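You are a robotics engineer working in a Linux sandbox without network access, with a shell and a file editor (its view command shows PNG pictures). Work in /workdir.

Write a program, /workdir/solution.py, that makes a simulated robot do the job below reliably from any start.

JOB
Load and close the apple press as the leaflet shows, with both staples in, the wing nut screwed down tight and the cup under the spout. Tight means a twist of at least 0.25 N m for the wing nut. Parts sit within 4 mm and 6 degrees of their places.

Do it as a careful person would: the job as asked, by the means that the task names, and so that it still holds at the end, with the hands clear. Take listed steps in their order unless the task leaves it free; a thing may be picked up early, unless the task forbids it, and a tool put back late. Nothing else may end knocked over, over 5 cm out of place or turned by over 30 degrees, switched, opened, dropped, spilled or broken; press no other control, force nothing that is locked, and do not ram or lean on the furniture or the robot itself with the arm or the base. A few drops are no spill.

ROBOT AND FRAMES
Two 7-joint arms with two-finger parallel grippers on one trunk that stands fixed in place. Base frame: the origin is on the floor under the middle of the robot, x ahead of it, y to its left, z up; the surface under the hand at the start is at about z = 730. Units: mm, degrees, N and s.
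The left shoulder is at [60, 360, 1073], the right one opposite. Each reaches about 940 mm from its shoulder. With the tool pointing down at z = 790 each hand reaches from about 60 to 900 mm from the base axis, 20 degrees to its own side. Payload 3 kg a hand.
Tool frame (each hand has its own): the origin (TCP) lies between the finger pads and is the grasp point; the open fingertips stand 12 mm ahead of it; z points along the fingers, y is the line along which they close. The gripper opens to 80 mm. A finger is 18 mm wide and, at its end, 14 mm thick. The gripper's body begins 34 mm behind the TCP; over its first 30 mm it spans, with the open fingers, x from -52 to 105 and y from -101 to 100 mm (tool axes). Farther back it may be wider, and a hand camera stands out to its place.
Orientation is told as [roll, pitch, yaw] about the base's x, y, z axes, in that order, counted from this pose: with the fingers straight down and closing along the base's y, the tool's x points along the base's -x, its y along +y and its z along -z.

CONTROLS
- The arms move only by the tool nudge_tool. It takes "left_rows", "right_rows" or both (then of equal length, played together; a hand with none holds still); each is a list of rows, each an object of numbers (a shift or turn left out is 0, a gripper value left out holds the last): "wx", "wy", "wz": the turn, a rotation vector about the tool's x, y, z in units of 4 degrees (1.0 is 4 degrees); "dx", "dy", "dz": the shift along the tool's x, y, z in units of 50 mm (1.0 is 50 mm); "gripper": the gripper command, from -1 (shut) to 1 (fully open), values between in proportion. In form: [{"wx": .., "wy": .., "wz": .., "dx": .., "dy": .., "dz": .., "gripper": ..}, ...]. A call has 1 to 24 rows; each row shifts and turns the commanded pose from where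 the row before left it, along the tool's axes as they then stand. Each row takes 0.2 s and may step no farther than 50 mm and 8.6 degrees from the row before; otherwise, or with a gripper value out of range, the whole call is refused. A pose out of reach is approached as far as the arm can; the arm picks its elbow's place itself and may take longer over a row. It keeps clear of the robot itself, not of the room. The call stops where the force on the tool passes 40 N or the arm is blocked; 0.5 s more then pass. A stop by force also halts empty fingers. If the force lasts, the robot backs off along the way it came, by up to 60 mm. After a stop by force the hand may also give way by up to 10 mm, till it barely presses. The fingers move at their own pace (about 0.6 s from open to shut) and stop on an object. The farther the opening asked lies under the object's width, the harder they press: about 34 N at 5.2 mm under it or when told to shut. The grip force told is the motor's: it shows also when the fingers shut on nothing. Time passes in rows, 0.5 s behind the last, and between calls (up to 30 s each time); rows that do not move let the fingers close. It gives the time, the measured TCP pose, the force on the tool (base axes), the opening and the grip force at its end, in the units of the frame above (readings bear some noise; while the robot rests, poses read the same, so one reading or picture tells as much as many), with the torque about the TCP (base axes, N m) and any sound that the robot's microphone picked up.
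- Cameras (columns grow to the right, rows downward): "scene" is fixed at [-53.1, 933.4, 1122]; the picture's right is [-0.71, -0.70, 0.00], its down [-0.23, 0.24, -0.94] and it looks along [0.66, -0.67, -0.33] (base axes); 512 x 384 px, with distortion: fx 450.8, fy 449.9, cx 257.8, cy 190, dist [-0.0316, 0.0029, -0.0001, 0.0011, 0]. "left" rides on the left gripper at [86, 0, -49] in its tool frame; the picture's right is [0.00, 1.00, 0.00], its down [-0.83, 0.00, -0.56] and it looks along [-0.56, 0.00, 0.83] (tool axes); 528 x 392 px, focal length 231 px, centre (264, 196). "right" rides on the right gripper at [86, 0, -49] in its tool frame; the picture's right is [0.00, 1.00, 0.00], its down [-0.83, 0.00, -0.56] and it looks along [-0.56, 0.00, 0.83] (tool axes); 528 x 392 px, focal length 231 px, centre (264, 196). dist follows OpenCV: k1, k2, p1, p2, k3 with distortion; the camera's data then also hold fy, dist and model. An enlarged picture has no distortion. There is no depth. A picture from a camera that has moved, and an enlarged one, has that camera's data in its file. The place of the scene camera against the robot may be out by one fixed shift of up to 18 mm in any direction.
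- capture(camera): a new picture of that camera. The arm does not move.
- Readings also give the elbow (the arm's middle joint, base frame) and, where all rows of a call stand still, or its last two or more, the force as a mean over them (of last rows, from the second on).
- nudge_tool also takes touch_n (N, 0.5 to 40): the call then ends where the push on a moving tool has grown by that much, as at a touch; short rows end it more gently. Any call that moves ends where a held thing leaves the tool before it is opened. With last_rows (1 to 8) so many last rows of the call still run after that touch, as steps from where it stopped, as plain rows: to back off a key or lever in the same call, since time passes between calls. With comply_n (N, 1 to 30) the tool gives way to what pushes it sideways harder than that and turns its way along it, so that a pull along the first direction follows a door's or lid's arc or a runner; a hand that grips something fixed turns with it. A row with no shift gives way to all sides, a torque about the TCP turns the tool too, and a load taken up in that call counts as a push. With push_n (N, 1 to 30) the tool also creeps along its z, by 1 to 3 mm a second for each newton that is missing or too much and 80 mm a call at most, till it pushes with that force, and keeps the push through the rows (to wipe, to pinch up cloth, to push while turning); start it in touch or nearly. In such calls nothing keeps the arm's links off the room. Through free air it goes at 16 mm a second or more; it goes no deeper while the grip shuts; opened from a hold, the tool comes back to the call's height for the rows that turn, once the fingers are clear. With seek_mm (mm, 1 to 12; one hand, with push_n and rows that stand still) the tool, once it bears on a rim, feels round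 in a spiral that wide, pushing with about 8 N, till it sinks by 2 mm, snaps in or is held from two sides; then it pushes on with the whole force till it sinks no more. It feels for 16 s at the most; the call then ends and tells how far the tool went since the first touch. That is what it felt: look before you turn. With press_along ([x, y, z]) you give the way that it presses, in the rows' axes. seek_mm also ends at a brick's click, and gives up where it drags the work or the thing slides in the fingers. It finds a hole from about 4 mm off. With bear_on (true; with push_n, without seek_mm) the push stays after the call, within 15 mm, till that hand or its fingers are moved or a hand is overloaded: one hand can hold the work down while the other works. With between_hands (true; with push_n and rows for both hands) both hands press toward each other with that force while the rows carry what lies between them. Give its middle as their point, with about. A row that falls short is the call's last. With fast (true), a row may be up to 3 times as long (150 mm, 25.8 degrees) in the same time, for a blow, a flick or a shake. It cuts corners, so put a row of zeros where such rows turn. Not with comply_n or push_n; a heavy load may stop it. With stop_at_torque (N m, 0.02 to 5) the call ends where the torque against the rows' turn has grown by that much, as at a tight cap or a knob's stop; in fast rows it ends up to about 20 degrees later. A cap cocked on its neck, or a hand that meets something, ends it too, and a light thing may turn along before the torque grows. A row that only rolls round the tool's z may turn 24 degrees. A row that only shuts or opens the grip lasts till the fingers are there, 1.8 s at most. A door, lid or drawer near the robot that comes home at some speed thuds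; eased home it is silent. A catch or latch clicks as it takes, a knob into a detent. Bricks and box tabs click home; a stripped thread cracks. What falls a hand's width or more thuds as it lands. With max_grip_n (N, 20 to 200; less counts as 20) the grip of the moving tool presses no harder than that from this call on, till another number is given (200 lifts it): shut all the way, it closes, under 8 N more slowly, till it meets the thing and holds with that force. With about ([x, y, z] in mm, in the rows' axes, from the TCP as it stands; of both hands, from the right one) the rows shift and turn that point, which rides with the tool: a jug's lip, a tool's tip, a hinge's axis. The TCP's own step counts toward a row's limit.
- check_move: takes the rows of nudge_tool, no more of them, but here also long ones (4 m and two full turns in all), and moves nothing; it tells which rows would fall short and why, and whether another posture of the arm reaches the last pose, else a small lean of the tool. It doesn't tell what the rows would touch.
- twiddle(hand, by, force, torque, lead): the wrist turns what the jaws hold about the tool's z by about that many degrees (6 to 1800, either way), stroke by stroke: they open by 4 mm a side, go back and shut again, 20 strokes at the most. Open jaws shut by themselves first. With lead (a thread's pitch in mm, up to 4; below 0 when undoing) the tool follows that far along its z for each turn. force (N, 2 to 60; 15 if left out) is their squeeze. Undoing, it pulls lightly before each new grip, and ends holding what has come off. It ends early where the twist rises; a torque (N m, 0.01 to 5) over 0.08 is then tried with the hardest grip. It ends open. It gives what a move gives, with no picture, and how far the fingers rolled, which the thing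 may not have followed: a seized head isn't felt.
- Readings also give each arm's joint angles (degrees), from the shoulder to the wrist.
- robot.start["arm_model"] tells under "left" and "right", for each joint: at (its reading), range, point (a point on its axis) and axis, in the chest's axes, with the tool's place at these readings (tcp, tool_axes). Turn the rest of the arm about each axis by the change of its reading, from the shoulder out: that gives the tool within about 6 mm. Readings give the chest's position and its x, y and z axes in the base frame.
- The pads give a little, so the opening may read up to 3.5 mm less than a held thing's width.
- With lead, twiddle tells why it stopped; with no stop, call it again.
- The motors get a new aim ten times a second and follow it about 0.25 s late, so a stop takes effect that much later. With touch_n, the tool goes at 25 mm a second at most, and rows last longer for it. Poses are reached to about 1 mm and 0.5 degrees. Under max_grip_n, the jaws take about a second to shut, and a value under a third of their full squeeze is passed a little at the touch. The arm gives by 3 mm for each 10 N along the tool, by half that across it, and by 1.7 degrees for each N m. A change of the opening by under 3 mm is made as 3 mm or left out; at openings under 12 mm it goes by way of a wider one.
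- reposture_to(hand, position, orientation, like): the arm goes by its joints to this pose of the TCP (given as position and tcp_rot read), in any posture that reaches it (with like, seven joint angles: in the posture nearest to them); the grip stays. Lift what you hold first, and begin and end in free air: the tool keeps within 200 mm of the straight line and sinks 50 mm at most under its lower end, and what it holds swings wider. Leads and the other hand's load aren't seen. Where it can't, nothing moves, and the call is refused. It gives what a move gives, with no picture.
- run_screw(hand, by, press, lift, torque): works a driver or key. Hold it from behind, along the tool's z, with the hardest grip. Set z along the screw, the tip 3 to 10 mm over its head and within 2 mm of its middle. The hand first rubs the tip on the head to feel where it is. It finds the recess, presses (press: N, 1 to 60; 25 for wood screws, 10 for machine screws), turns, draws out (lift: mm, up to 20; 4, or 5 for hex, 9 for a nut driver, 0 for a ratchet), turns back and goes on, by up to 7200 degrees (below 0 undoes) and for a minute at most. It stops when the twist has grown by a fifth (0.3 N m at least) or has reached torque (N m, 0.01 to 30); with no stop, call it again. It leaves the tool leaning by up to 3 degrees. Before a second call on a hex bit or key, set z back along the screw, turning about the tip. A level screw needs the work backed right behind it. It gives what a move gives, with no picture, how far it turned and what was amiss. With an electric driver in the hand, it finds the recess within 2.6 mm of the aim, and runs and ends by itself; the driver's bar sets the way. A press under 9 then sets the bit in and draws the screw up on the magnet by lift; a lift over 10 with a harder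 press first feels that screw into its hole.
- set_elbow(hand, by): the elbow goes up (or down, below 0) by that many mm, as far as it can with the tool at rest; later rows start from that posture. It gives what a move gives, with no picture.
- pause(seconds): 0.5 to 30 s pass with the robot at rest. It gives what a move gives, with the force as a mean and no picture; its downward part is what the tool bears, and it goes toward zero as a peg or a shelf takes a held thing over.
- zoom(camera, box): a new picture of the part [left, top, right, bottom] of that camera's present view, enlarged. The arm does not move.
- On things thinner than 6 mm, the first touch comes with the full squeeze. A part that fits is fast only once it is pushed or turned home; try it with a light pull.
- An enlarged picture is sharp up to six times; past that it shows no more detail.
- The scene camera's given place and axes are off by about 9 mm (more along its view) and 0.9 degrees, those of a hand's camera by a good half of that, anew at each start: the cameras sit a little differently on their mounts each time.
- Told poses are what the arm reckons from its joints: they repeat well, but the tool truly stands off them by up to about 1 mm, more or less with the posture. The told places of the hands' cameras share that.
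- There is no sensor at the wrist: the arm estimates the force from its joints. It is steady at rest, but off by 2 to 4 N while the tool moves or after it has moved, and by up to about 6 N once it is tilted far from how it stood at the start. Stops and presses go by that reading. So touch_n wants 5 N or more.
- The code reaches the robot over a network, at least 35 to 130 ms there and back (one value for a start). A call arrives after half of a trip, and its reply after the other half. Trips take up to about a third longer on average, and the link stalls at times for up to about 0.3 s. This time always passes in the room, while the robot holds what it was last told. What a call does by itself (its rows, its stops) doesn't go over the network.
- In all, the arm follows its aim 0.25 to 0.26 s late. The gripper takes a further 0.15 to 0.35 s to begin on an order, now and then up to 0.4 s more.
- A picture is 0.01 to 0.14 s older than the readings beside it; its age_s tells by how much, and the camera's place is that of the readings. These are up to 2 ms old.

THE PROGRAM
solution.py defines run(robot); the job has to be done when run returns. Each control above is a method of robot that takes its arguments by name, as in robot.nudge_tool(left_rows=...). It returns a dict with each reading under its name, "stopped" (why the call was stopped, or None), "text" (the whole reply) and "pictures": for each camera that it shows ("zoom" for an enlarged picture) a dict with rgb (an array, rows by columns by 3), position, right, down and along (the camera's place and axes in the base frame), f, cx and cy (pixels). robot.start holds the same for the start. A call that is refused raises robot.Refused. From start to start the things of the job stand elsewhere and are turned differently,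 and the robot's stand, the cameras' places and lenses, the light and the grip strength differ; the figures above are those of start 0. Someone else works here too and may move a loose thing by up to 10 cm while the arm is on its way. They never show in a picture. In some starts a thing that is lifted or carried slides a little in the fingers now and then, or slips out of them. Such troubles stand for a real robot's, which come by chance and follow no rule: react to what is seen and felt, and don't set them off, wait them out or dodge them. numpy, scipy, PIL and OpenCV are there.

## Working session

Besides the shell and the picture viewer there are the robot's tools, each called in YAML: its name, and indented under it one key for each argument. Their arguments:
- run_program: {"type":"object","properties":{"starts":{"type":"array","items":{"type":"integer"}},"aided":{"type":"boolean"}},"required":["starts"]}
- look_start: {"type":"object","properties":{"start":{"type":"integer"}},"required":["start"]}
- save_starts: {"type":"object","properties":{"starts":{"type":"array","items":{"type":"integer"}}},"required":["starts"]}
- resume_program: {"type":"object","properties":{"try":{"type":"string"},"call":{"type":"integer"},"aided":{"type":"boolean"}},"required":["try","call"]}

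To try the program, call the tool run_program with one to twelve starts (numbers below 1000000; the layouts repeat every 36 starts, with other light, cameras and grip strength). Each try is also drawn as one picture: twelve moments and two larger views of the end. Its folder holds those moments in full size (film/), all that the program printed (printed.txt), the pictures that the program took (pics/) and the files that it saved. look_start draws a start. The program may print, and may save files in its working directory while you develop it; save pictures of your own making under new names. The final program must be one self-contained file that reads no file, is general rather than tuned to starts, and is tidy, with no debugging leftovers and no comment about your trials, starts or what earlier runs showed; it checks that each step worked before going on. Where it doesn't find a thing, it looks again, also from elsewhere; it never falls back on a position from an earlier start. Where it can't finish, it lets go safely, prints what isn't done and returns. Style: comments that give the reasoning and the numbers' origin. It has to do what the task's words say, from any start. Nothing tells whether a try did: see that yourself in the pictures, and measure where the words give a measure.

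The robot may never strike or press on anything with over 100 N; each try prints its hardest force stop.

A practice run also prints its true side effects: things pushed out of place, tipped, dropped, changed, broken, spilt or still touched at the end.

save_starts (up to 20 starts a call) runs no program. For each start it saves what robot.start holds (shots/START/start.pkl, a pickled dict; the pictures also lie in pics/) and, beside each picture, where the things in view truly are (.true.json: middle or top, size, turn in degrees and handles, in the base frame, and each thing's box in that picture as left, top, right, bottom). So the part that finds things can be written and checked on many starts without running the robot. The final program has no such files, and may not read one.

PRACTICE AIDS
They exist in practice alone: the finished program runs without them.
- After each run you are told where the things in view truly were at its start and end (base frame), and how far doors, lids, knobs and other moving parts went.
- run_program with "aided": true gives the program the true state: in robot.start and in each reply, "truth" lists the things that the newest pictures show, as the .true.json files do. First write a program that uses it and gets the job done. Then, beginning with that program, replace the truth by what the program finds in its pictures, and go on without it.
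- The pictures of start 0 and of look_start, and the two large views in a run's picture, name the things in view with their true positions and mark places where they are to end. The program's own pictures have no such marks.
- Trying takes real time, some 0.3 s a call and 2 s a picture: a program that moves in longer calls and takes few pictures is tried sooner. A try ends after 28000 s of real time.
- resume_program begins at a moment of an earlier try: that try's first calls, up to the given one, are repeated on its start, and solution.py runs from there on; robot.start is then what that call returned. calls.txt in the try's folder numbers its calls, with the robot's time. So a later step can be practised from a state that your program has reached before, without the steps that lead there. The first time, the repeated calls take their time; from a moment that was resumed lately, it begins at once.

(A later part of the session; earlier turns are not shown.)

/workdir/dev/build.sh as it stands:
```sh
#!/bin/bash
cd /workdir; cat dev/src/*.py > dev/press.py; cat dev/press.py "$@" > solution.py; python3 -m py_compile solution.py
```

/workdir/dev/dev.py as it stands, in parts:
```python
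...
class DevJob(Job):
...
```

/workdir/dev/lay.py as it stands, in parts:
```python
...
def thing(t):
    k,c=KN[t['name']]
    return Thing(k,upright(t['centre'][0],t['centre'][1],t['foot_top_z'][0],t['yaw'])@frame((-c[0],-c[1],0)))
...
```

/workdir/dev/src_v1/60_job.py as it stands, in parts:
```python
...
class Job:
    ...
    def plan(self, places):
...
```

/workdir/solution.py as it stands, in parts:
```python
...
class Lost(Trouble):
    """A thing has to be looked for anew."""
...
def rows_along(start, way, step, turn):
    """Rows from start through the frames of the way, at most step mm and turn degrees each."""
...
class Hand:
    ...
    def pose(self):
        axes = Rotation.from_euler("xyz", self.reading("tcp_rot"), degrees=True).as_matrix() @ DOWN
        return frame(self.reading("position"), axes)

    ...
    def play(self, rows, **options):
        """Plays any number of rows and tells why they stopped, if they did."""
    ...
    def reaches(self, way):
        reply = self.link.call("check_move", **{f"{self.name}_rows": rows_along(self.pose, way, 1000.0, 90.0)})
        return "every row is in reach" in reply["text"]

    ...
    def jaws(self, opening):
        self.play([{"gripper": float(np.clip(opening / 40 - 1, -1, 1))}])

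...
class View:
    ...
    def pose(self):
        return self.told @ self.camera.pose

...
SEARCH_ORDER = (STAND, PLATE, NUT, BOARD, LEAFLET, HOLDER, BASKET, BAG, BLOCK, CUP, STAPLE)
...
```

```bash
cd /workdir; grep -n "PRINT\| == \|lower\|heard\|ound" runs/051_start308/dev.txt | head -48 | cut -c1-170
```

```text
3:46 == bag rest 0 left lean 25 roll 0.0 skew 0 cost 2.0 place [865.0, 561.0, 767.0] grip [26.0, 42.0, 61.0] t 76.2
10:64        heard: thud
11:66 PRINT Looking again: the bag was DROPPED.
12:69 look around bag [603.0, 390.0, 871.0]
17:84 == bag rest 0 left lean 15 roll 0.0 skew 0 cost 2.1 place [775.0, 430.0, 767.0] grip [-26.0, 42.0, 60.0] t 169.1
24:102 PRINT Looking again: the bag was DROPPED.
25:105 look around bag [504.0, 208.0, 933.0]
29:123 == bag rest 0 left lean 15 roll 0.0 skew 0 cost 2.1 place [605.0, 394.0, 767.0] grip [26.0, 42.0, 60.0] t 258.5
40:155      lower True [0.4, -0.5, 2.5] w 54.6 F [-0.3, 1.7, -2.3]
48:160 == bag rest 1 left lean 0 roll 0 skew 0 cost 4.5 MEET z143 lean -25 place [629.0, 257.0, 759.0] grip [30.0, 44.0, 37.0] t 337.5
65:220      lower True [0.4, 0.1, -0.3] w 55.8 F [1.3, -1.2, -3.2]
76:225 == basket half rest 0 left lean 52 roll 0.0 skew 0 cost 2.8 place [453.0, 382.0, 774.0] grip [0.0, 79.0, 87.0] t 425.8
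82:246        heard: thud
83:248 PRINT Looking again: the basket half was DROPPED.
84:251 look around basket half [427.0, 274.0, 880.0]
90:279 == basket half rest 1 right lean 0 roll 0 skew 0 cost 3.2 MEET z241 lean 52 place [448.0, 343.0, 770.0] grip [-79.0, 7.0, 25.0] t 508.9
107:341      lower True [-0.3, 0.8, 4.7] w 9.0 F [-0.5, 1.6, 3.7]
117:347 == basket half rest 0 left lean 52 roll 0.0 skew 0 cost 5.4 place [748.0, 164.0, 774.0] grip [-42.0, 67.0, 87.0] t 632.4
123:365        heard: thud
124:367 PRINT Looking again: the basket half was DROPPED.
125:370 look around basket half [749.0, 166.0, 878.0]
132:384 == basket half rest 0 left lean 52 roll 0.0 skew 0 cost 5.0 place [748.0, 168.0, 774.0] grip [-22.0, 76.0, 87.0] t 686.7
142:412      lower True [-0.3, -0.2, 4.7] w 9.3 F [1.6, -0.4, -0.5]
155:418 == staple rest 0 left lean 0 roll 0.0 skew 0 cost 0.4 place [465.0, 500.0, 764.0] grip [2.0, 0.0, 53.0] t 765.4
166:453      lower True [0.0, -0.4, 0.8] w 21.9 F [0.3, -0.1, 2.4]
177:458 == staple rest 0 left lean 20 roll 0.0 skew 0 cost 2.2 place [526.0, 508.0, 764.0] grip [-2.0, 0.0, 55.0] t 825.2
188:494      lower True [0.0, 0.2, -0.4] w 21.3 F [-0.8, 1.6, 3.9]
201:499 == board rest 0 left lean 0 roll 0.0 skew 0 cost 0.9 place [593.0, -106.0, 744.0] grip [0.0, 41.0, 26.0] t 888.3
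208:523 PRINT Looking again: the board was DROPPED.
209:526 look around board [558.0, -75.0, 848.0]
218:544 == board rest 0 right lean 0 roll 0.0 skew 0 cost 1.1 place [742.0, -136.0, 744.0] grip [0.0, 41.0, 26.0] t 962.6
225:564        heard: thud
226:566 PRINT Looking again: the board was DROPPED.
227:569 look around board [498.0, 139.0, 1006.0]
235:584 == board rest 0 left lean 20 roll 0.0 skew 0 cost 1.1 place [540.0, -71.0, 756.0] grip [0.0, 41.0, 28.0] t 1057.8
247:615      lower True [-0.2, -0.2, -0.1] w 39.3 F [0.3, 0.7, 3.4]
257:620 == board rest 1 left lean -20 roll 0.0 skew 0 cost 7.9 DRAG [6.0, 100.0] [558.0, 176.0, 761.0] grip [-0.0, 54.0, -18.0] t 1142.6
262:636 PRINT Looking again: the board has been moved to where a grip fits.
263:639 look around board [564.0, 276.0, 761.0]
270:658 == board rest 1 left lean 20 roll 0.0 skew 0 cost 8.8 DRAG [-1.0, 100.0] [573.0, 245.0, 745.0] grip [2.0, 42.0, -17.0] t 1205.6
275:674 PRINT Looking again: the board has been moved to where a grip fits.
276:677 look around board [571.0, 345.0, 745.0]
283:695 == board rest 1 left lean 20 roll 0 skew 0 cost 5.6 MEET z338 lean 0 place [579.0, 350.0, 744.0] grip [0.0, 41.0, 0.0] t 1288.7
288:708 PRINT Looking again: the jaws shut to 63 mm on the board, not 72.
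289:711 look around board [579.0, 350.0, 744.0]
295:726 == board rest 1 left lean 0 roll 0 skew 0 cost 5.6 MEET z344 lean 0 place [580.0, 353.0, 744.0] grip [0.0, 40.0, 2.0] t 1366.2
300:739 PRINT Looking again: the jaws shut to 62 mm on the board, not 72.
301:742 look around board [581.0, 352.0, 744.0]
```

```bash
cd /workdir; cut -c1-170 runs/054_start308/dev.txt | grep -v "loc \|misfit" | head -40; grep -l "dropped, not set" -r runs/*/*.txt | head
```

```text
3 look around board [571.0, 345.0, 799.0]
21    find board 32 s [(np.float64(1.17), 1, [579.0, 350.0, 744.0], 'err [0.5, 0.6, -0.2] 0.4 tilt 154.0/153')]
21 missing []
21 == board rest 1 left lean 0 roll 0 skew 0 cost 5.3 MEET z251 lean 20 place [579.0, 350.0, 744.0] grip [-21.0, 40.0, 2.0] t 1288.7
33      grasp left w 69.6 of 70.5 off 0.4 F [0.3, 1.2, 2.0]
35      held board 0.7 205 by [-1.0, -0.6, 0.0] 0.9 err [0.1, -0.0, 0.3] 2.6 tilt 153.6/154
39      held board 0.83 200 by [0.8, 0.8, -0.9] 0.3 err [1.0, 0.8, -1.1] -62.5 tilt 91.7/91
44      held board 0.89 200 by [-0.2, 0.2, 0.2] 0.3 err [0.8, 0.9, -0.6] -62.1 tilt 91.4/91
53      grasp right w 39.3 of 39.5 off 0.6 F [0.3, 1.4, -0.6]
61      held board 0.78 417 by [0.4, -0.5, 0.0] 0.4 err [-0.6, 0.7, -1.4] -63.0 tilt 90.9/91
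63       reposture right LOADED
63 PRINT repo ok [299.0, 24.0, 1088.0] [57.0, -5.0, 3.0, 120.0, -4.0, 85.0, -13.0] [60.0, -5.0, 0.0, 120.0, -5.0, 85.0, -13.0]
67      held board 0.57 418 by [-0.2, 1.8, -0.9] 0.9 err [1.0, 0.3, -1.3] -0.5 tilt 1.1/1
69      held board 0.65 390 by [-0.0, -0.3, -0.1] 0.5 err [0.4, 0.7, -0.7] 0.1 tilt 0.3/0
74      lower True [0.2, -0.2, -0.9] w 39.3 F [2.4, -0.6, -0.5]
79 PRINT next block
```

resume_program:
  try: "051_start306"
  call: 545
  aided: true

```text
start 306: the program ran to its end; ended at 1153 s after 129 calls; force stops 0; side effects: none; picture: runs/055_start306/film.png
truly, at the start (base frame, mm): press stand middle [585.0, 235.0, 854.0], turned -90.0 degrees; basket half middle [424.0, 526.0, 774.0], turned -10.0 degrees; pomace bag middle [839.0, 305.0, 767.0], turned 163.0 degrees; press board middle [647.0, -18.0, 744.0], turned -95.0 degrees; basket staple middle [578.0, 650.0, 764.0], turned -88.0 degrees; press block middle [428.0, 38.0, 741.0], turned -73.0 degrees; press block middle [381.0, 231.0, 741.0], turned 141.0 degrees; basket half middle [676.0, 550.0, 774.0], turned -91.0 degrees; pomace bag middle [809.0, 593.0, 767.0], turned -108.0 degrees; press board middle [750.0, 20.0, 744.0], turned -93.0 degrees; basket staple middle [516.0, 648.0, 764.0], turned -88.0 degrees; press block middle [425.0, -48.0, 741.0], turned -102.0 degrees; press block middle [371.0, -180.0, 741.0], turned 157.0 degrees; thrust plate middle [595.0, -173.0, 740.0], turned -27.0 degrees; juice cup middle [377.0, 751.0, 752.0], turned 10.0 degrees; wing nut middle [756.0, -210.0, 745.0], turned -100.0 degrees
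truly, at the end (base frame, mm): press stand middle [585.0, 235.0, 854.0], turned -90.0 degrees; basket half middle [541.0, 275.0, 850.0], turned 90.0 degrees; pomace bag middle [541.0, 275.0, 847.0], turned 90.0 degrees; press board middle [548.0, 275.0, 898.0], turned 90.0 degrees; basket staple middle [585.0, 181.0, 880.0], turned -90.0 degrees; press block middle [428.0, 38.0, 741.0], turned -73.0 degrees; press block middle [381.0, 231.0, 741.0], turned 141.0 degrees; basket half middle [628.0, 276.0, 850.0], turned -89.0 degrees; press board middle [623.0, 275.0, 898.0], turned -90.0 degrees; basket staple middle [585.0, 370.0, 880.0], turned -91.0 degrees; press block middle [425.0, -48.0, 741.0], turned -102.0 degrees; press block middle [371.0, -180.0, 741.0], turned 157.0 degrees; thrust plate middle [595.0, -173.0, 740.0], turned -27.0 degrees; juice cup middle [377.0, 751.0, 752.0], turned 10.0 degrees; wing nut middle [756.0, -210.0, 745.0], turned -100.0 degrees
6 repo ok [513.0, 302.0, 1088.0] [6.0, -5.0, 0.0, 120.0, 2.0, 84.0, -174.0] [0.0, -5.0, 6.0, 120.0, 3.0, 83.0, -175.0]
65 the board slipped
91 repo ok [439.0, 104.0, 1088.0] [28.0, -5.0, 3.0, 120.0, 9.0, 84.0, 23.0] [28.0, -5.0, 2.0, 120.0, 9.0, 84.0, 23.0]
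123 next block
```

```bash
cd /workdir
rm -rf dev/src_v11; cp -r dev/src dev/src_v11; ./dev/build.sh; cp solution.py dev/solution_v11.py
cat > dev/cfg7.py <<'E'

_r=np.random.default_rng()
CHANCE={'bag':.45,'basket half':.45,'staple':.45,'board':.45,'block':.3,'thrust plate':.5,'wing nut':.5,'cup':.5}
LEFT=Counter({k.name:k.count for k in SEARCH_ORDER})
_take=DevJob.take
def take(self,hand,thing,grip):
    _take(self,hand,thing,grip); name=thing.kind.name
    if LEFT[name]>0:
        LEFT[name]-=1
        if _r.random()<CHANCE[name]:
            way=self.plan.path[2:-2]
            if not hand.reaches(way): return
            rows=rows_along(hand.pose,way,30.,7.); n=int(min(3+_r.exponential(5),len(rows)-3)); rows=rows[:n+2]
            if n<2: return
            rows[n-2]['gripper']=float(min((hand.width+30)/40-1,1)); held=hand.held; hand.thing=None
            hand.play(rows); thing.pose=hand.pose@held; hand.jaws(0); hand.play([{}]*3)
            raise Lost(thing,'was DROPPED')
DevJob.take=take
E
./dev/build.sh dev/dev.py dev/cfg7.py
```

```text
(no output)
```

run_program:
  starts: [300,303,307,310,314,315,316,317,318,319,320,322]
  aided: true

```text
start 300: the program ran to its end; ended at 1409 s after 712 calls; force stops 0; side effects: none; picture: runs/056_start300/film.png
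truly, at the start (base frame, mm): press stand middle [503.0, 180.0, 854.0], turned -88.0 degrees; basket half middle [407.0, 496.0, 774.0], turned -111.0 degrees; pomace bag middle [797.0, 346.0, 767.0], turned -152.0 degrees; press board middle [569.0, -124.0, 744.0], turned -97.0 degrees; basket staple middle [649.0, 676.0, 764.0], turned -80.0 degrees; press block middle [496.0, -5.0, 741.0], turned -95.0 degrees; press block middle [432.0, -205.0, 741.0], turned -112.0 degrees; basket half middle [618.0, 496.0, 774.0], turned -81.0 degrees; pomace bag middle [791.0, 676.0, 767.0], turned 23.0 degrees; press board middle [692.0, -75.0, 744.0], turned -94.0 degrees; basket staple middle [588.0, 665.0, 764.0], turned -80.0 degrees; press block middle [723.0, 146.0, 741.0], turned -52.0 degrees; press block middle [439.0, -63.0, 741.0], turned -77.0 degrees; thrust plate middle [642.0, -349.0, 740.0], turned -24.0 degrees; juice cup middle [471.0, 744.0, 752.0], turned -107.0 degrees; wing nut middle [780.0, -231.0, 745.0], turned -82.0 degrees
truly, at the end (base frame, mm): press stand middle [503.0, 180.0, 854.0], turned -88.0 degrees; basket half middle [544.0, 222.0, 850.0], turned -88.0 degrees; pomace bag middle [546.0, 222.0, 847.0], turned -88.0 degrees; press board middle [569.0, -124.0, 744.0], turned -97.0 degrees; basket staple middle [649.0, 676.0, 764.0], turned -80.0 degrees; press block middle [496.0, -5.0, 741.0], turned -95.0 degrees; press block middle [432.0, -205.0, 741.0], turned -112.0 degrees; basket half middle [743.0, 269.0, 770.0], turned -89.0 degrees; pomace bag middle [458.0, 219.0, 847.0], turned 92.0 degrees; press board middle [692.0, -75.0, 744.0], turned -94.0 degrees; basket staple middle [588.0, 665.0, 764.0], turned -80.0 degrees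; press block middle [676.0, 100.0, 741.0], turned -45.0 degrees; press block middle [439.0, -63.0, 741.0], turned -77.0 degrees; thrust plate middle [642.0, -349.0, 740.0], turned -24.0 degrees; juice cup middle [471.0, 744.0, 752.0], turned -107.0 degrees; wing nut middle [780.0, -231.0, 745.0], turned -82.0 degrees
131 > basket half was DROPPED.
169 > basket half was DROPPED.
317 > basket half has been moved to where a grip fits.
340 > left hand touched something on its way to the basket half.
374 > basket half does not lie in the fingers as it was gripped.
430 > basket half does not lie in the fingers as it was gripped.
484 > basket half does not lie in the fingers as it was gripped.
527 > left hand touched something on its way to the basket half.
567 > basket half does not lie in the fingers as it was gripped.
617 > basket half does not lie in the fingers as it was gripped.
675 > basket half does not lie in the fingers as it was gripped.
706 Giving up: the basket half does not get into its place.
712 Not done, since these are not in place: basket half, staple, staple, board, board, block, block, block, block, thrust plate, wing nut, cup.

start 303: the program ran to its end; ended at 1613 s after 998 calls; force stops 0; side effects: none; picture: runs/056_start303/film.png
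truly, at the start (base frame, mm): press stand middle [597.0, 98.0, 854.0], turned -172.0 degrees; basket half middle [577.0, 390.0, 774.0], turned -96.0 degrees; pomace bag middle [879.0, 299.0, 767.0], turned -108.0 degrees; press board middle [692.0, -123.0, 744.0], turned -87.0 degrees; basket staple middle [615.0, 579.0, 764.0], turned -91.0 degrees; press block middle [467.0, -81.0, 741.0], turned -69.0 degrees; press block middle [552.0, -190.0, 741.0], turned -180.0 degrees; basket half middle [683.0, 380.0, 774.0], turned -90.0 degrees; pomace bag middle [820.0, 498.0, 767.0], turned -171.0 degrees; press board middle [791.0, -203.0, 744.0], turned -83.0 degrees; basket staple middle [553.0, 579.0, 764.0], turned -91.0 degrees; press block middle [608.0, -322.0, 741.0], turned -45.0 degrees; press block middle [396.0, -290.0, 741.0], turned -45.0 degrees; thrust plate middle [720.0, -388.0, 740.0], turned 176.0 degrees; juice cup middle [394.0, 386.0, 752.0], turned 19.0 degrees; wing nut middle [805.0, -368.0, 745.0], turned -86.0 degrees
truly, at the end (base frame, mm): press stand middle [597.0, 98.0, 854.0], turned -172.0 degrees; basket half middle [641.0, 60.0, 850.0], turned -173.0 degrees; pomace bag middle [631.0, 146.0, 847.0], turned 7.0 degrees; press board middle [640.0, 67.0, 898.0], turned -172.0 degrees; basket staple middle [542.0, 90.0, 880.0], turned 8.0 degrees; press block middle [640.0, 74.0, 929.0], turned 98.0 degrees; basket half middle [630.0, 147.0, 850.0], turned 7.0 degrees; press board middle [631.0, 140.0, 898.0], turned 7.0 degrees; press block middle [596.0, 98.0, 907.0], turned 8.0 degrees; press block middle [633.0, 133.0, 929.0], turned -82.0 degrees; thrust plate middle [637.0, 103.0, 950.0], turned 123.0 degrees; juice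 cup middle [493.0, 85.0, 770.0], turned -163.0 degrees; wing nut middle [636.0, 103.0, 975.0], turned -170.0 degrees
278 > staple was DROPPED.
387 > board was DROPPED.
460 > block was DROPPED.
500 > block was DROPPED.
612 > block lies on its other side.
935 > cup was DROPPED.
998 The press is loaded and closed, the wing nut is tight and the cup is under the spout.

start 307: the program ran to its end; ended at 2420 s after 1381 calls; force stops 0; side effects: none; picture: runs/056_start307/film.png
truly, at the start (base frame, mm): press stand middle [591.0, 246.0, 854.0], turned -168.0 degrees; basket half middle [479.0, 515.0, 774.0], turned -155.0 degrees; pomace bag middle [811.0, 517.0, 767.0], turned 7.0 degrees; press board middle [586.0, -40.0, 744.0], turned -87.0 degrees; basket staple middle [561.0, 689.0, 764.0], turned -77.0 degrees; press block middle [574.0, -227.0, 741.0], turned -177.0 degrees; press block middle [410.0, -179.0, 741.0], turned 46.0 degrees; basket half middle [865.0, 292.0, 774.0], turned -95.0 degrees; pomace bag middle [829.0, 657.0, 767.0], turned -44.0 degrees; press board middle [740.0, -93.0, 744.0], turned -96.0 degrees; basket staple middle [501.0, 675.0, 764.0], turned -77.0 degrees; press block middle [351.0, -52.0, 741.0], turned 78.0 degrees; press block middle [503.0, -238.0, 741.0], turned -161.0 degrees; thrust plate middle [663.0, -247.0, 740.0], turned 11.0 degrees; juice cup middle [669.0, 566.0, 752.0], turned 158.0 degrees; wing nut middle [760.0, -285.0, 745.0], turned -99.0 degrees
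truly, at the end (base frame, mm): press stand middle [591.0, 246.0, 854.0], turned -168.0 degrees; basket half middle [639.0, 212.0, 850.0], turned -168.0 degrees; pomace bag middle [621.0, 296.0, 847.0], turned 12.0 degrees; press board middle [639.0, 218.0, 898.0], turned -167.0 degrees; basket staple middle [724.0, 274.0, 880.0], turned 12.0 degrees; press block middle [637.0, 225.0, 929.0], turned -78.0 degrees; press block middle [669.0, 263.0, 907.0], turned -167.0 degrees; basket half middle [621.0, 297.0, 850.0], turned 12.0 degrees; pomace bag middle [640.0, 211.0, 847.0], turned -167.0 degrees; press board middle [622.0, 291.0, 898.0], turned 13.0 degrees; basket staple middle [538.0, 235.0, 880.0], turned -168.0 degrees; press block middle [592.0, 245.0, 907.0], turned 12.0 degrees; press block middle [624.0, 283.0, 929.0], turned -77.0 degrees; thrust plate middle [629.0, 255.0, 950.0], turned 74.0 degrees; juice cup middle [488.0, 223.0, 770.0], turned -128.0 degrees; wing nut middle [630.0, 254.0, 975.0], turned -42.0 degrees
120 > basket half does not show where it was.
193 > basket half slipped.
239 > basket half slipped.
302 > staple was DROPPED.
343 > staple was DROPPED.
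592 > board was DROPPED.
659 > block slipped.
697 > block was DROPPED.
741 > block was DROPPED.
835 Looking again: a block seems to have been pushed out of its place.
950 > thrust plate was DROPPED.
1026 > wing nut was DROPPED.
1066 > left hand ended 34 mm short (stopped in row 5 (left hand): the force on the tool changed by as much as was asked; the commanded pose now lies on the row's line, as far along as the tool got).
1328 > cup was DROPPED.
1381 The press is loaded and closed, the wing nut is tight and the cup is under the spout.

start 310: the program ran to its end; ended at 1689 s after 1021 calls; force stops 0; side effects: none; picture: runs/056_start310/film.png
truly, at the start (base frame, mm): press stand middle [585.0, 86.0, 854.0], turned -89.0 degrees; basket half middle [408.0, 398.0, 774.0], turned 130.0 degrees; pomace bag middle [787.0, 333.0, 767.0], turned -172.0 degrees; press board middle [638.0, -191.0, 744.0], turned -109.0 degrees; basket staple middle [738.0, 570.0, 764.0], turned -118.0 degrees; press block middle [407.0, 203.0, 741.0], turned 176.0 degrees; press block middle [522.0, -362.0, 741.0], turned 118.0 degrees; basket half middle [837.0, 122.0, 774.0], turned -104.0 degrees; pomace bag middle [930.0, 491.0, 767.0], turned 134.0 degrees; press board middle [747.0, -172.0, 744.0], turned -90.0 degrees; basket staple middle [683.0, 599.0, 764.0], turned -118.0 degrees; press block middle [272.0, -90.0, 741.0], turned 122.0 degrees; press block middle [394.0, -42.0, 741.0], turned 51.0 degrees; thrust plate middle [653.0, -393.0, 740.0], turned -9.0 degrees; juice cup middle [574.0, 507.0, 752.0], turned 35.0 degrees; wing nut middle [763.0, -390.0, 745.0], turned -82.0 degrees
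truly, at the end (base frame, mm): press stand middle [585.0, 86.0, 854.0], turned -89.0 degrees; basket half middle [541.0, 126.0, 850.0], turned 91.0 degrees; pomace bag middle [627.0, 127.0, 847.0], turned -89.0 degrees; press board middle [548.0, 124.0, 898.0], turned 91.0 degrees; press block middle [584.0, 87.0, 907.0], turned 91.0 degrees; basket half middle [628.0, 127.0, 850.0], turned -89.0 degrees; pomace bag middle [541.0, 125.0, 847.0], turned 92.0 degrees; press board middle [621.0, 127.0, 898.0], turned -88.0 degrees; basket staple middle [586.0, 32.0, 880.0], turned -88.0 degrees; press block middle [554.0, 127.0, 929.0], turned -178.0 degrees; press block middle [582.0, 166.0, 907.0], turned 92.0 degrees; thrust plate middle [583.0, 127.0, 950.0], turned -51.0 degrees; juice cup middle [588.0, -19.0, 770.0], turned -26.0 degrees; wing nut middle [585.0, 126.0, 975.0], turned -161.0 degrees
151 > basket half was DROPPED.
445 > block was DROPPED.
491 > block was DROPPED.
538 > block was DROPPED.
792 > wing nut was DROPPED.
1021 The press is loaded and closed, the wing nut is tight and the cup is under the spout.

start 314: the program ran to its end; ended at 2116 s after 1177 calls; force stops 0; side effects: none; picture: runs/056_start314/film.png
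truly, at the start (base frame, mm): press stand middle [589.0, 287.0, 854.0], turned -88.0 degrees; basket half middle [405.0, 585.0, 774.0], turned -154.0 degrees; pomace bag middle [795.0, 444.0, 767.0], turned 72.0 degrees; press board middle [641.0, 24.0, 744.0], turned -100.0 degrees; basket staple middle [514.0, 744.0, 764.0], turned -118.0 degrees; press block middle [491.0, 37.0, 741.0], turned -67.0 degrees; press block middle [426.0, -35.0, 741.0], turned -101.0 degrees; basket half middle [599.0, 575.0, 774.0], turned -94.0 degrees; pomace bag middle [836.0, 628.0, 767.0], turned 167.0 degrees; press board middle [746.0, -19.0, 744.0], turned -88.0 degrees; basket staple middle [460.0, 773.0, 764.0], turned -118.0 degrees; press block middle [319.0, 257.0, 741.0], turned -177.0 degrees; press block middle [509.0, -227.0, 741.0], turned 4.0 degrees; thrust plate middle [377.0, -127.0, 740.0], turned -74.0 degrees; juice cup middle [703.0, 791.0, 752.0], turned -170.0 degrees; wing nut middle [700.0, -213.0, 745.0], turned 117.0 degrees
truly, at the end (base frame, mm): press stand middle [589.0, 287.0, 854.0], turned -88.0 degrees; basket half middle [544.0, 325.0, 850.0], turned 93.0 degrees; pomace bag middle [544.0, 326.0, 847.0], turned 92.0 degrees; press board middle [625.0, 328.0, 898.0], turned -87.0 degrees; press block middle [586.0, 367.0, 907.0], turned -87.0 degrees; press block middle [590.0, 288.0, 907.0], turned -87.0 degrees; basket half middle [631.0, 328.0, 850.0], turned -88.0 degrees; pomace bag middle [632.0, 328.0, 847.0], turned -88.0 degrees; press board middle [551.0, 325.0, 898.0], turned 93.0 degrees; basket staple middle [592.0, 233.0, 880.0], turned -89.0 degrees; press block middle [558.0, 326.0, 929.0], turned -177.0 degrees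; press block middle [618.0, 330.0, 929.0], turned 3.0 degrees; thrust plate middle [588.0, 327.0, 950.0], turned -64.0 degrees; juice cup middle [593.0, 181.0, 770.0], turned 13.0 degrees; wing nut middle [588.0, 327.0, 975.0], turned 71.0 degrees
96 > bag was DROPPED.
166 > basket half was DROPPED.
233 > basket half has been moved to where a grip fits.
264 > basket half has been moved to where a grip fits.
294 > basket half has been moved to where a grip fits.
342 > basket half does not lie in the fingers as it was gripped.
379 > right hand finds no way.
386 > left hand touched something on its way to the basket half.
407 > right hand finds no way.
531 > staple was DROPPED.
672 > board was DROPPED.
786 > block was DROPPED.
1177 The press is loaded and closed, the wing nut is tight and the cup is under the spout.

start 315: the program ran to its end; ended at 1938 s after 1137 calls; force stops 0; side effects: none; picture: runs/056_start315/film.png
truly, at the start (base frame, mm): press stand middle [588.0, 229.0, 854.0], turned 94.0 degrees; basket half middle [399.0, 474.0, 774.0], turned -177.0 degrees; pomace bag middle [806.0, 281.0, 767.0], turned -108.0 degrees; press board middle [642.0, -22.0, 744.0], turned -90.0 degrees; basket staple middle [542.0, 638.0, 764.0], turned -58.0 degrees; press block middle [502.0, 5.0, 741.0], turned 107.0 degrees; press block middle [580.0, -186.0, 741.0], turned 9.0 degrees; basket half middle [684.0, 538.0, 774.0], turned -88.0 degrees; pomace bag middle [796.0, 487.0, 767.0], turned -75.0 degrees; press board middle [747.0, -22.0, 744.0], turned -90.0 degrees; basket staple middle [489.0, 605.0, 764.0], turned -58.0 degrees; press block middle [628.0, -273.0, 741.0], turned -87.0 degrees; press block middle [504.0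, -202.0, 741.0], turned 143.0 degrees; thrust plate middle [705.0, -164.0, 740.0], turned -103.0 degrees; juice cup middle [660.0, 763.0, 752.0], turned -18.0 degrees; wing nut middle [369.0, -58.0, 745.0], turned -147.0 degrees
truly, at the end (base frame, mm): press stand middle [588.0, 229.0, 854.0], turned 94.0 degrees; basket half middle [547.0, 186.0, 850.0], turned 94.0 degrees; pomace bag middle [634.0, 191.0, 847.0], turned -87.0 degrees; press board middle [628.0, 191.0, 898.0], turned -87.0 degrees; basket staple middle [584.0, 283.0, 880.0], turned -87.0 degrees; press block middle [594.0, 148.0, 907.0], turned -86.0 degrees; press block middle [619.0, 190.0, 929.0], turned -175.0 degrees; basket half middle [634.0, 191.0, 850.0], turned -86.0 degrees; pomace bag middle [547.0, 186.0, 847.0], turned 94.0 degrees; press board middle [554.0, 186.0, 898.0], turned 93.0 degrees; basket staple middle [597.0, 95.0, 880.0], turned -87.0 degrees; press block middle [560.0, 186.0, 929.0], turned -175.0 degrees; press block middle [588.0, 228.0, 907.0], turned 93.0 degrees; thrust plate middle [590.0, 188.0, 950.0], turned -124.0 degrees; juice cup middle [582.0, 334.0, 770.0], turned -45.0 degrees; wing nut middle [590.0, 189.0, 975.0], turned 139.0 degrees
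51 > bag does not show where it was.
84 > bag was DROPPED.
124 > bag was DROPPED.
297 > basket half was DROPPED.
399 > staple was DROPPED.
732 > block was DROPPED.
834 > thrust plate was DROPPED.
902 > wing nut was DROPPED.
1137 The press is loaded and closed, the wing nut is tight and the cup is under the spout.

start 316: the program ran to its end; ended at 2010 s after 1169 calls; force stops 0; side effects: none; picture: runs/056_start316/film.png
truly, at the start (base frame, mm): press stand middle [596.0, 243.0, 854.0], turned -93.0 degrees; basket half middle [391.0, 707.0, 774.0], turned -119.0 degrees; pomace bag middle [788.0, 293.0, 767.0], turned 99.0 degrees; press board middle [704.0, -18.0, 744.0], turned -84.0 degrees; basket staple middle [761.0, 740.0, 764.0], turned -65.0 degrees; press block middle [387.0, 56.0, 741.0], turned -66.0 degrees; press block middle [493.0, -88.0, 741.0], turned 4.0 degrees; basket half middle [659.0, 523.0, 774.0], turned -87.0 degrees; pomace bag middle [845.0, 530.0, 767.0], turned -105.0 degrees; press board middle [801.0, 17.0, 744.0], turned -92.0 degrees; basket staple middle [705.0, 713.0, 764.0], turned -65.0 degrees; press block middle [575.0, 22.0, 741.0], turned -60.0 degrees; press block middle [647.0, -256.0, 741.0], turned -177.0 degrees; thrust plate middle [770.0, -171.0, 740.0], turned 12.0 degrees; juice cup middle [392.0, 498.0, 752.0], turned 153.0 degrees; wing nut middle [742.0, -326.0, 745.0], turned -4.0 degrees
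truly, at the end (base frame, mm): press stand middle [596.0, 243.0, 854.0], turned -93.0 degrees; pomace bag middle [554.0, 285.0, 847.0], turned 87.0 degrees; press block middle [569.0, 284.0, 929.0], turned -3.0 degrees; press block middle [596.0, 242.0, 907.0], turned -93.0 degrees; basket half middle [555.0, 285.0, 850.0], turned 87.0 degrees; press board middle [560.0, 284.0, 898.0], turned 87.0 degrees; press block middle [600.0, 323.0, 907.0], turned -93.0 degrees; thrust plate middle [597.0, 282.0, 950.0], turned 34.0 degrees; juice cup middle [590.0, 136.0, 770.0], turned 150.0 degrees; wing nut middle [598.0, 283.0, 975.0], turned -47.0 degrees
63 > bag was DROPPED.
179 > basket half was DROPPED.
216 > basket half was DROPPED.
346 > staple was DROPPED.
381 > staple was DROPPED.
623 > block was DROPPED.
807 > wing nut was DROPPED.
881 high wing nut
889 high wing nut
897 high wing nut
903 high wing nut
909 high wing nut
1079 > cup was DROPPED.
1169 The press is loaded and closed, the wing nut is tight and the cup is under the spout.

start 317: the program ran to its end; ended at 1994 s after 1153 calls; force stops 1, the hardest at 40 N; side effects: none; picture: runs/056_start317/film.png
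truly, at the start (base frame, mm): press stand middle [635.0, 85.0, 854.0], turned -90.0 degrees; basket half middle [411.0, 443.0, 774.0], turned 127.0 degrees; pomace bag middle [869.0, 120.0, 767.0], turned 97.0 degrees; press board middle [676.0, -213.0, 744.0], turned -81.0 degrees; basket staple middle [709.0, 526.0, 764.0], turned -110.0 degrees; press block middle [422.0, -3.0, 741.0], turned -93.0 degrees; press block middle [432.0, -141.0, 741.0], turned -66.0 degrees; basket half middle [615.0, 360.0, 774.0], turned -92.0 degrees; pomace bag middle [855.0, 513.0, 767.0], turned 178.0 degrees; press board middle [790.0, -160.0, 744.0], turned -91.0 degrees; basket staple middle [651.0, 548.0, 764.0], turned -110.0 degrees; press block middle [456.0, 75.0, 741.0], turned 134.0 degrees; press block middle [573.0, -134.0, 741.0], turned 4.0 degrees; thrust plate middle [629.0, -442.0, 740.0], turned -90.0 degrees; juice cup middle [405.0, 251.0, 752.0], turned 74.0 degrees; wing nut middle [802.0, -433.0, 745.0], turned -88.0 degrees
truly, at the end (base frame, mm): press stand middle [635.0, 85.0, 854.0], turned -90.0 degrees; basket half middle [591.0, 126.0, 850.0], turned 90.0 degrees; pomace bag middle [677.0, 125.0, 847.0], turned -91.0 degrees; press board middle [598.0, 126.0, 898.0], turned 90.0 degrees; basket staple middle [633.0, 32.0, 880.0], turned 90.0 degrees; press block middle [604.0, 126.0, 929.0], turned 180.0 degrees; press block middle [634.0, 166.0, 907.0], turned -90.0 degrees; basket half middle [678.0, 125.0, 850.0], turned -90.0 degrees; pomace bag middle [591.0, 124.0, 847.0], turned 92.0 degrees; press board middle [672.0, 125.0, 898.0], turned -90.0 degrees; basket staple middle [634.0, 221.0, 880.0], turned -90.0 degrees; press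 block middle [665.0, 126.0, 929.0], turned 180.0 degrees; press block middle [635.0, 86.0, 907.0], turned 89.0 degrees; thrust plate middle [635.0, 126.0, 950.0], turned 17.0 degrees; juice cup middle [634.0, -21.0, 770.0], turned 15.0 degrees; wing nut middle [635.0, 125.0, 975.0], turned -92.0 degrees
166 > basket half was DROPPED.
197 > basket half does not show where it was.
233 > basket half was DROPPED.
343 > staple was DROPPED.
420 > staple has been moved to where a grip fits.
527 > board slipped.
629 > block was DROPPED.
729 > block slipped.
849 > thrust plate slipped.
918 > wing nut was DROPPED.
1153 The press is loaded and closed, the wing nut is tight and the cup is under the spout.

start 318: the program ran to its end; ended at 1796 s after 1049 calls; force stops 0; side effects: none; picture: runs/056_start318/film.png
truly, at the start (base frame, mm): press stand middle [460.0, 180.0, 854.0], turned 7.0 degrees; basket half middle [630.0, 764.0, 774.0], turned -4.0 degrees; pomace bag middle [834.0, 356.0, 767.0], turned 97.0 degrees; press board middle [707.0, -111.0, 744.0], turned -96.0 degrees; basket staple middle [678.0, 662.0, 764.0], turned -72.0 degrees; press block middle [414.0, -5.0, 741.0], turned -91.0 degrees; press block middle [513.0, -33.0, 741.0], turned 153.0 degrees; basket half middle [639.0, 473.0, 774.0], turned -90.0 degrees; pomace bag middle [741.0, 395.0, 767.0], turned 89.0 degrees; press board middle [729.0, 194.0, 744.0], turned 17.0 degrees; basket staple middle [619.0, 643.0, 764.0], turned -72.0 degrees; press block middle [314.0, -54.0, 741.0], turned 163.0 degrees; press block middle [556.0, -146.0, 741.0], turned -92.0 degrees; thrust plate middle [545.0, -347.0, 740.0], turned 173.0 degrees; wing nut middle [687.0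, -304.0, 745.0], turned 14.0 degrees; leaflet middle [902.0, -95.0, 863.0], turned -91.0 degrees
truly, at the end (base frame, mm): press stand middle [460.0, 180.0, 854.0], turned 7.0 degrees; basket half middle [414.0, 218.0, 850.0], turned 8.0 degrees; pomace bag middle [415.0, 219.0, 847.0], turned 7.0 degrees; press board middle [415.0, 211.0, 898.0], turned 8.0 degrees; basket staple middle [327.0, 162.0, 880.0], turned 7.0 degrees; press block middle [417.0, 204.0, 929.0], turned -82.0 degrees; press block middle [381.0, 169.0, 907.0], turned -172.0 degrees; basket half middle [425.0, 132.0, 850.0], turned -172.0 degrees; pomace bag middle [425.0, 132.0, 847.0], turned -173.0 degrees; press board middle [426.0, 137.0, 898.0], turned -172.0 degrees; basket staple middle [514.0, 187.0, 880.0], turned -173.0 degrees; press block middle [460.0, 180.0, 907.0], turned -173.0 degrees; press block middle [424.0, 144.0, 928.0], turned -82.0 degrees; thrust plate middle [421.0, 175.0, 950.0], turned 156.0 degrees; juice cup middle [565.0, 193.0, 770.0], turned -52.0 degrees; wing nut middle [420.0, 175.0, 975.0], turned -90.0 degrees
130 > basket half was DROPPED.
206 > basket half seems to be off its place.
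425 > board was DROPPED.
468 > board was DROPPED.
700 > block does not show where it was.
774 > thrust plate was DROPPED.
844 > wing nut was DROPPED.
1049 The press is loaded and closed, the wing nut is tight and the cup is under the spout.

start 319: the program ran to its end; ended at 2116 s after 1232 calls; force stops 0; side effects: none; picture: runs/056_start319/film.png
truly, at the start (base frame, mm): press stand middle [605.0, 204.0, 854.0], turned 2.0 degrees; basket half middle [512.0, 505.0, 774.0], turned 103.0 degrees; pomace bag middle [805.0, 423.0, 767.0], turned -149.0 degrees; press board middle [641.0, -36.0, 744.0], turned -82.0 degrees; basket staple middle [783.0, 702.0, 764.0], turned -70.0 degrees; press block middle [730.0, -170.0, 741.0], turned -76.0 degrees; press block middle [477.0, -106.0, 741.0], turned -96.0 degrees; basket half middle [661.0, 520.0, 774.0], turned -83.0 degrees; pomace bag middle [827.0, 567.0, 767.0], turned -154.0 degrees; press board middle [741.0, -47.0, 744.0], turned -90.0 degrees; basket staple middle [724.0, 681.0, 764.0], turned -70.0 degrees; press block middle [327.0, 41.0, 741.0], turned -125.0 degrees; press block middle [478.0, -12.0, 741.0], turned -15.0 degrees; thrust plate middle [527.0, -219.0, 740.0], turned 90.0 degrees; juice cup middle [384.0, 698.0, 752.0], turned -167.0 degrees; wing nut middle [699.0, -251.0, 745.0], turned -157.0 degrees
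truly, at the end (base frame, mm): press stand middle [605.0, 204.0, 854.0], turned 2.0 degrees; basket half middle [567.0, 159.0, 850.0], turned -178.0 degrees; pomace bag middle [563.0, 247.0, 847.0], turned 2.0 degrees; press board middle [567.0, 166.0, 898.0], turned -178.0 degrees; basket staple middle [660.0, 206.0, 880.0], turned 3.0 degrees; press block middle [564.0, 234.0, 929.0], turned -88.0 degrees; press block middle [567.0, 173.0, 929.0], turned -86.0 degrees; basket half middle [563.0, 246.0, 850.0], turned 2.0 degrees; pomace bag middle [568.0, 159.0, 847.0], turned -178.0 degrees; press board middle [564.0, 241.0, 898.0], turned 3.0 degrees; basket staple middle [471.0, 198.0, 880.0], turned 2.0 degrees; press block middle [526.0, 202.0, 907.0], turned -177.0 degrees; press block middle [605.0, 204.0, 907.0], turned 3.0 degrees; thrust plate middle [565.0, 203.0, 950.0], turned 123.0 degrees; juice cup middle [712.0, 208.0, 770.0], turned -123.0 degrees; wing nut middle [565.0, 203.0, 975.0], turned 125.0 degrees
127 > basket half was DROPPED.
160 > basket half was DROPPED.
372 > board was DROPPED.
472 > board does not show where it was.
554 > block was DROPPED.
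599 > block was DROPPED.
643 > block was DROPPED.
693 > block was DROPPED.
1121 > cup was DROPPED.
1232 The press is loaded and closed, the wing nut is tight and the cup is under the spout.

start 320: the program ran to its end; ended at 2274 s after 1350 calls; force stops 0; side effects: none; picture: runs/056_start320/film.png
truly, at the start (base frame, mm): press stand middle [586.0, 147.0, 854.0], turned 2.0 degrees; basket half middle [316.0, 441.0, 774.0], turned -2.0 degrees; pomace bag middle [410.0, 348.0, 767.0], turned -3.0 degrees; press board middle [632.0, -83.0, 744.0], turned -91.0 degrees; basket staple middle [618.0, 598.0, 764.0], turned -96.0 degrees; press block middle [462.0, -38.0, 741.0], turned -113.0 degrees; press block middle [325.0, -191.0, 741.0], turned 88.0 degrees; basket half middle [624.0, 430.0, 774.0], turned -73.0 degrees; pomace bag middle [786.0, 519.0, 767.0], turned -136.0 degrees; press board middle [731.0, -104.0, 744.0], turned -88.0 degrees; basket staple middle [556.0, 605.0, 764.0], turned -96.0 degrees; press block middle [459.0, -103.0, 741.0], turned 85.0 degrees; press block middle [453.0, -228.0, 741.0], turned -150.0 degrees; thrust plate middle [659.0, -277.0, 740.0], turned -113.0 degrees; juice cup middle [346.0, 556.0, 752.0], turned 162.0 degrees; wing nut middle [766.0, -370.0, 745.0], turned 89.0 degrees
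truly, at the end (base frame, mm): press stand middle [586.0, 148.0, 854.0], turned 2.0 degrees; basket half middle [544.0, 189.0, 850.0], turned 2.0 degrees; pomace bag middle [545.0, 190.0, 847.0], turned 2.0 degrees; press board middle [547.0, 108.0, 898.0], turned -178.0 degrees; basket staple middle [640.0, 148.0, 880.0], turned 2.0 degrees; press block middle [547.0, 116.0, 929.0], turned -88.0 degrees; press block middle [586.0, 147.0, 907.0], turned -178.0 degrees; basket half middle [547.0, 102.0, 850.0], turned -178.0 degrees; pomace bag middle [549.0, 102.0, 847.0], turned -178.0 degrees; press board middle [544.0, 183.0, 898.0], turned 2.0 degrees; basket staple middle [451.0, 141.0, 880.0], turned -177.0 degrees; press block middle [545.0, 176.0, 929.0], turned 92.0 degrees; press block middle [506.0, 144.0, 907.0], turned 2.0 degrees; thrust plate middle [546.0, 145.0, 950.0], turned -133.0 degrees; juice cup middle [691.0, 152.0, 770.0], turned -54.0 degrees; wing nut middle [546.0, 146.0, 975.0], turned 80.0 degrees
100 > bag was DROPPED.
201 > basket half was DROPPED.
271 > staple was DROPPED.
427 > board was DROPPED.
613 > block was DROPPED.
721 > block slipped.
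844 > thrust plate was DROPPED.
914 > wing nut slipped.
945 > wing nut has been moved to where a grip fits.
1205 > cup was DROPPED.
1235 > cup slipped.
1350 The press is loaded and closed, the wing nut is tight and the cup is under the spout.

start 322: the program ran to its end; ended at 2128 s after 1247 calls; force stops 0; side effects: none; picture: runs/056_start322/film.png
truly, at the start (base frame, mm): press stand middle [622.0, 201.0, 854.0], turned -93.0 degrees; basket half middle [375.0, 476.0, 774.0], turned -40.0 degrees; pomace bag middle [879.0, 312.0, 767.0], turned -79.0 degrees; press board middle [625.0, -46.0, 744.0], turned -87.0 degrees; basket staple middle [599.0, 668.0, 764.0], turned -78.0 degrees; press block middle [415.0, 17.0, 741.0], turned 160.0 degrees; press block middle [343.0, -163.0, 741.0], turned -169.0 degrees; basket half middle [619.0, 491.0, 774.0], turned 70.0 degrees; pomace bag middle [877.0, 545.0, 767.0], turned -121.0 degrees; press board middle [740.0, -79.0, 744.0], turned -85.0 degrees; basket staple middle [539.0, 654.0, 764.0], turned -78.0 degrees; press block middle [534.0, -65.0, 741.0], turned 165.0 degrees; press block middle [498.0, -222.0, 741.0], turned 122.0 degrees; thrust plate middle [687.0, -345.0, 740.0], turned -157.0 degrees; juice cup middle [663.0, 764.0, 752.0], turned -29.0 degrees; wing nut middle [624.0, -208.0, 745.0], turned -9.0 degrees
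truly, at the end (base frame, mm): press stand middle [622.0, 200.0, 854.0], turned -93.0 degrees; basket half middle [668.0, 237.0, 850.0], turned -92.0 degrees; pomace bag middle [582.0, 242.0, 847.0], turned 86.0 degrees; press board middle [662.0, 237.0, 898.0], turned -92.0 degrees; basket staple middle [629.0, 334.0, 880.0], turned -94.0 degrees; press block middle [654.0, 238.0, 929.0], turned 178.0 degrees; press block middle [594.0, 241.0, 929.0], turned 178.0 degrees; basket half middle [582.0, 242.0, 850.0], turned 87.0 degrees; pomace bag middle [668.0, 239.0, 847.0], turned -91.0 degrees; press board middle [587.0, 241.0, 898.0], turned 87.0 degrees; basket staple middle [621.0, 145.0, 880.0], turned -94.0 degrees; press block middle [622.0, 199.0, 907.0], turned -93.0 degrees; press block middle [627.0, 279.0, 907.0], turned 87.0 degrees; thrust plate middle [625.0, 240.0, 950.0], turned -130.0 degrees; juice cup middle [618.0, 96.0, 770.0], turned 6.0 degrees; wing nut middle [624.0, 240.0, 975.0], turned -58.0 degrees
64 > bag was DROPPED.
100 > bag was DROPPED.
245 > basket half seems to be off its place.
281 > basket half slipped.
388 > staple slipped.
454 > staple slipped.
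490 > staple was DROPPED.
562 pin miss
571 pin miss
579 pin miss
620 > board was DROPPED.
663 > board slipped.
811 > block was DROPPED.
848 > block was DROPPED.
1028 > wing nut was DROPPED.
1247 The press is loaded and closed, the wing nut is tight and the cup is under the spout.
```

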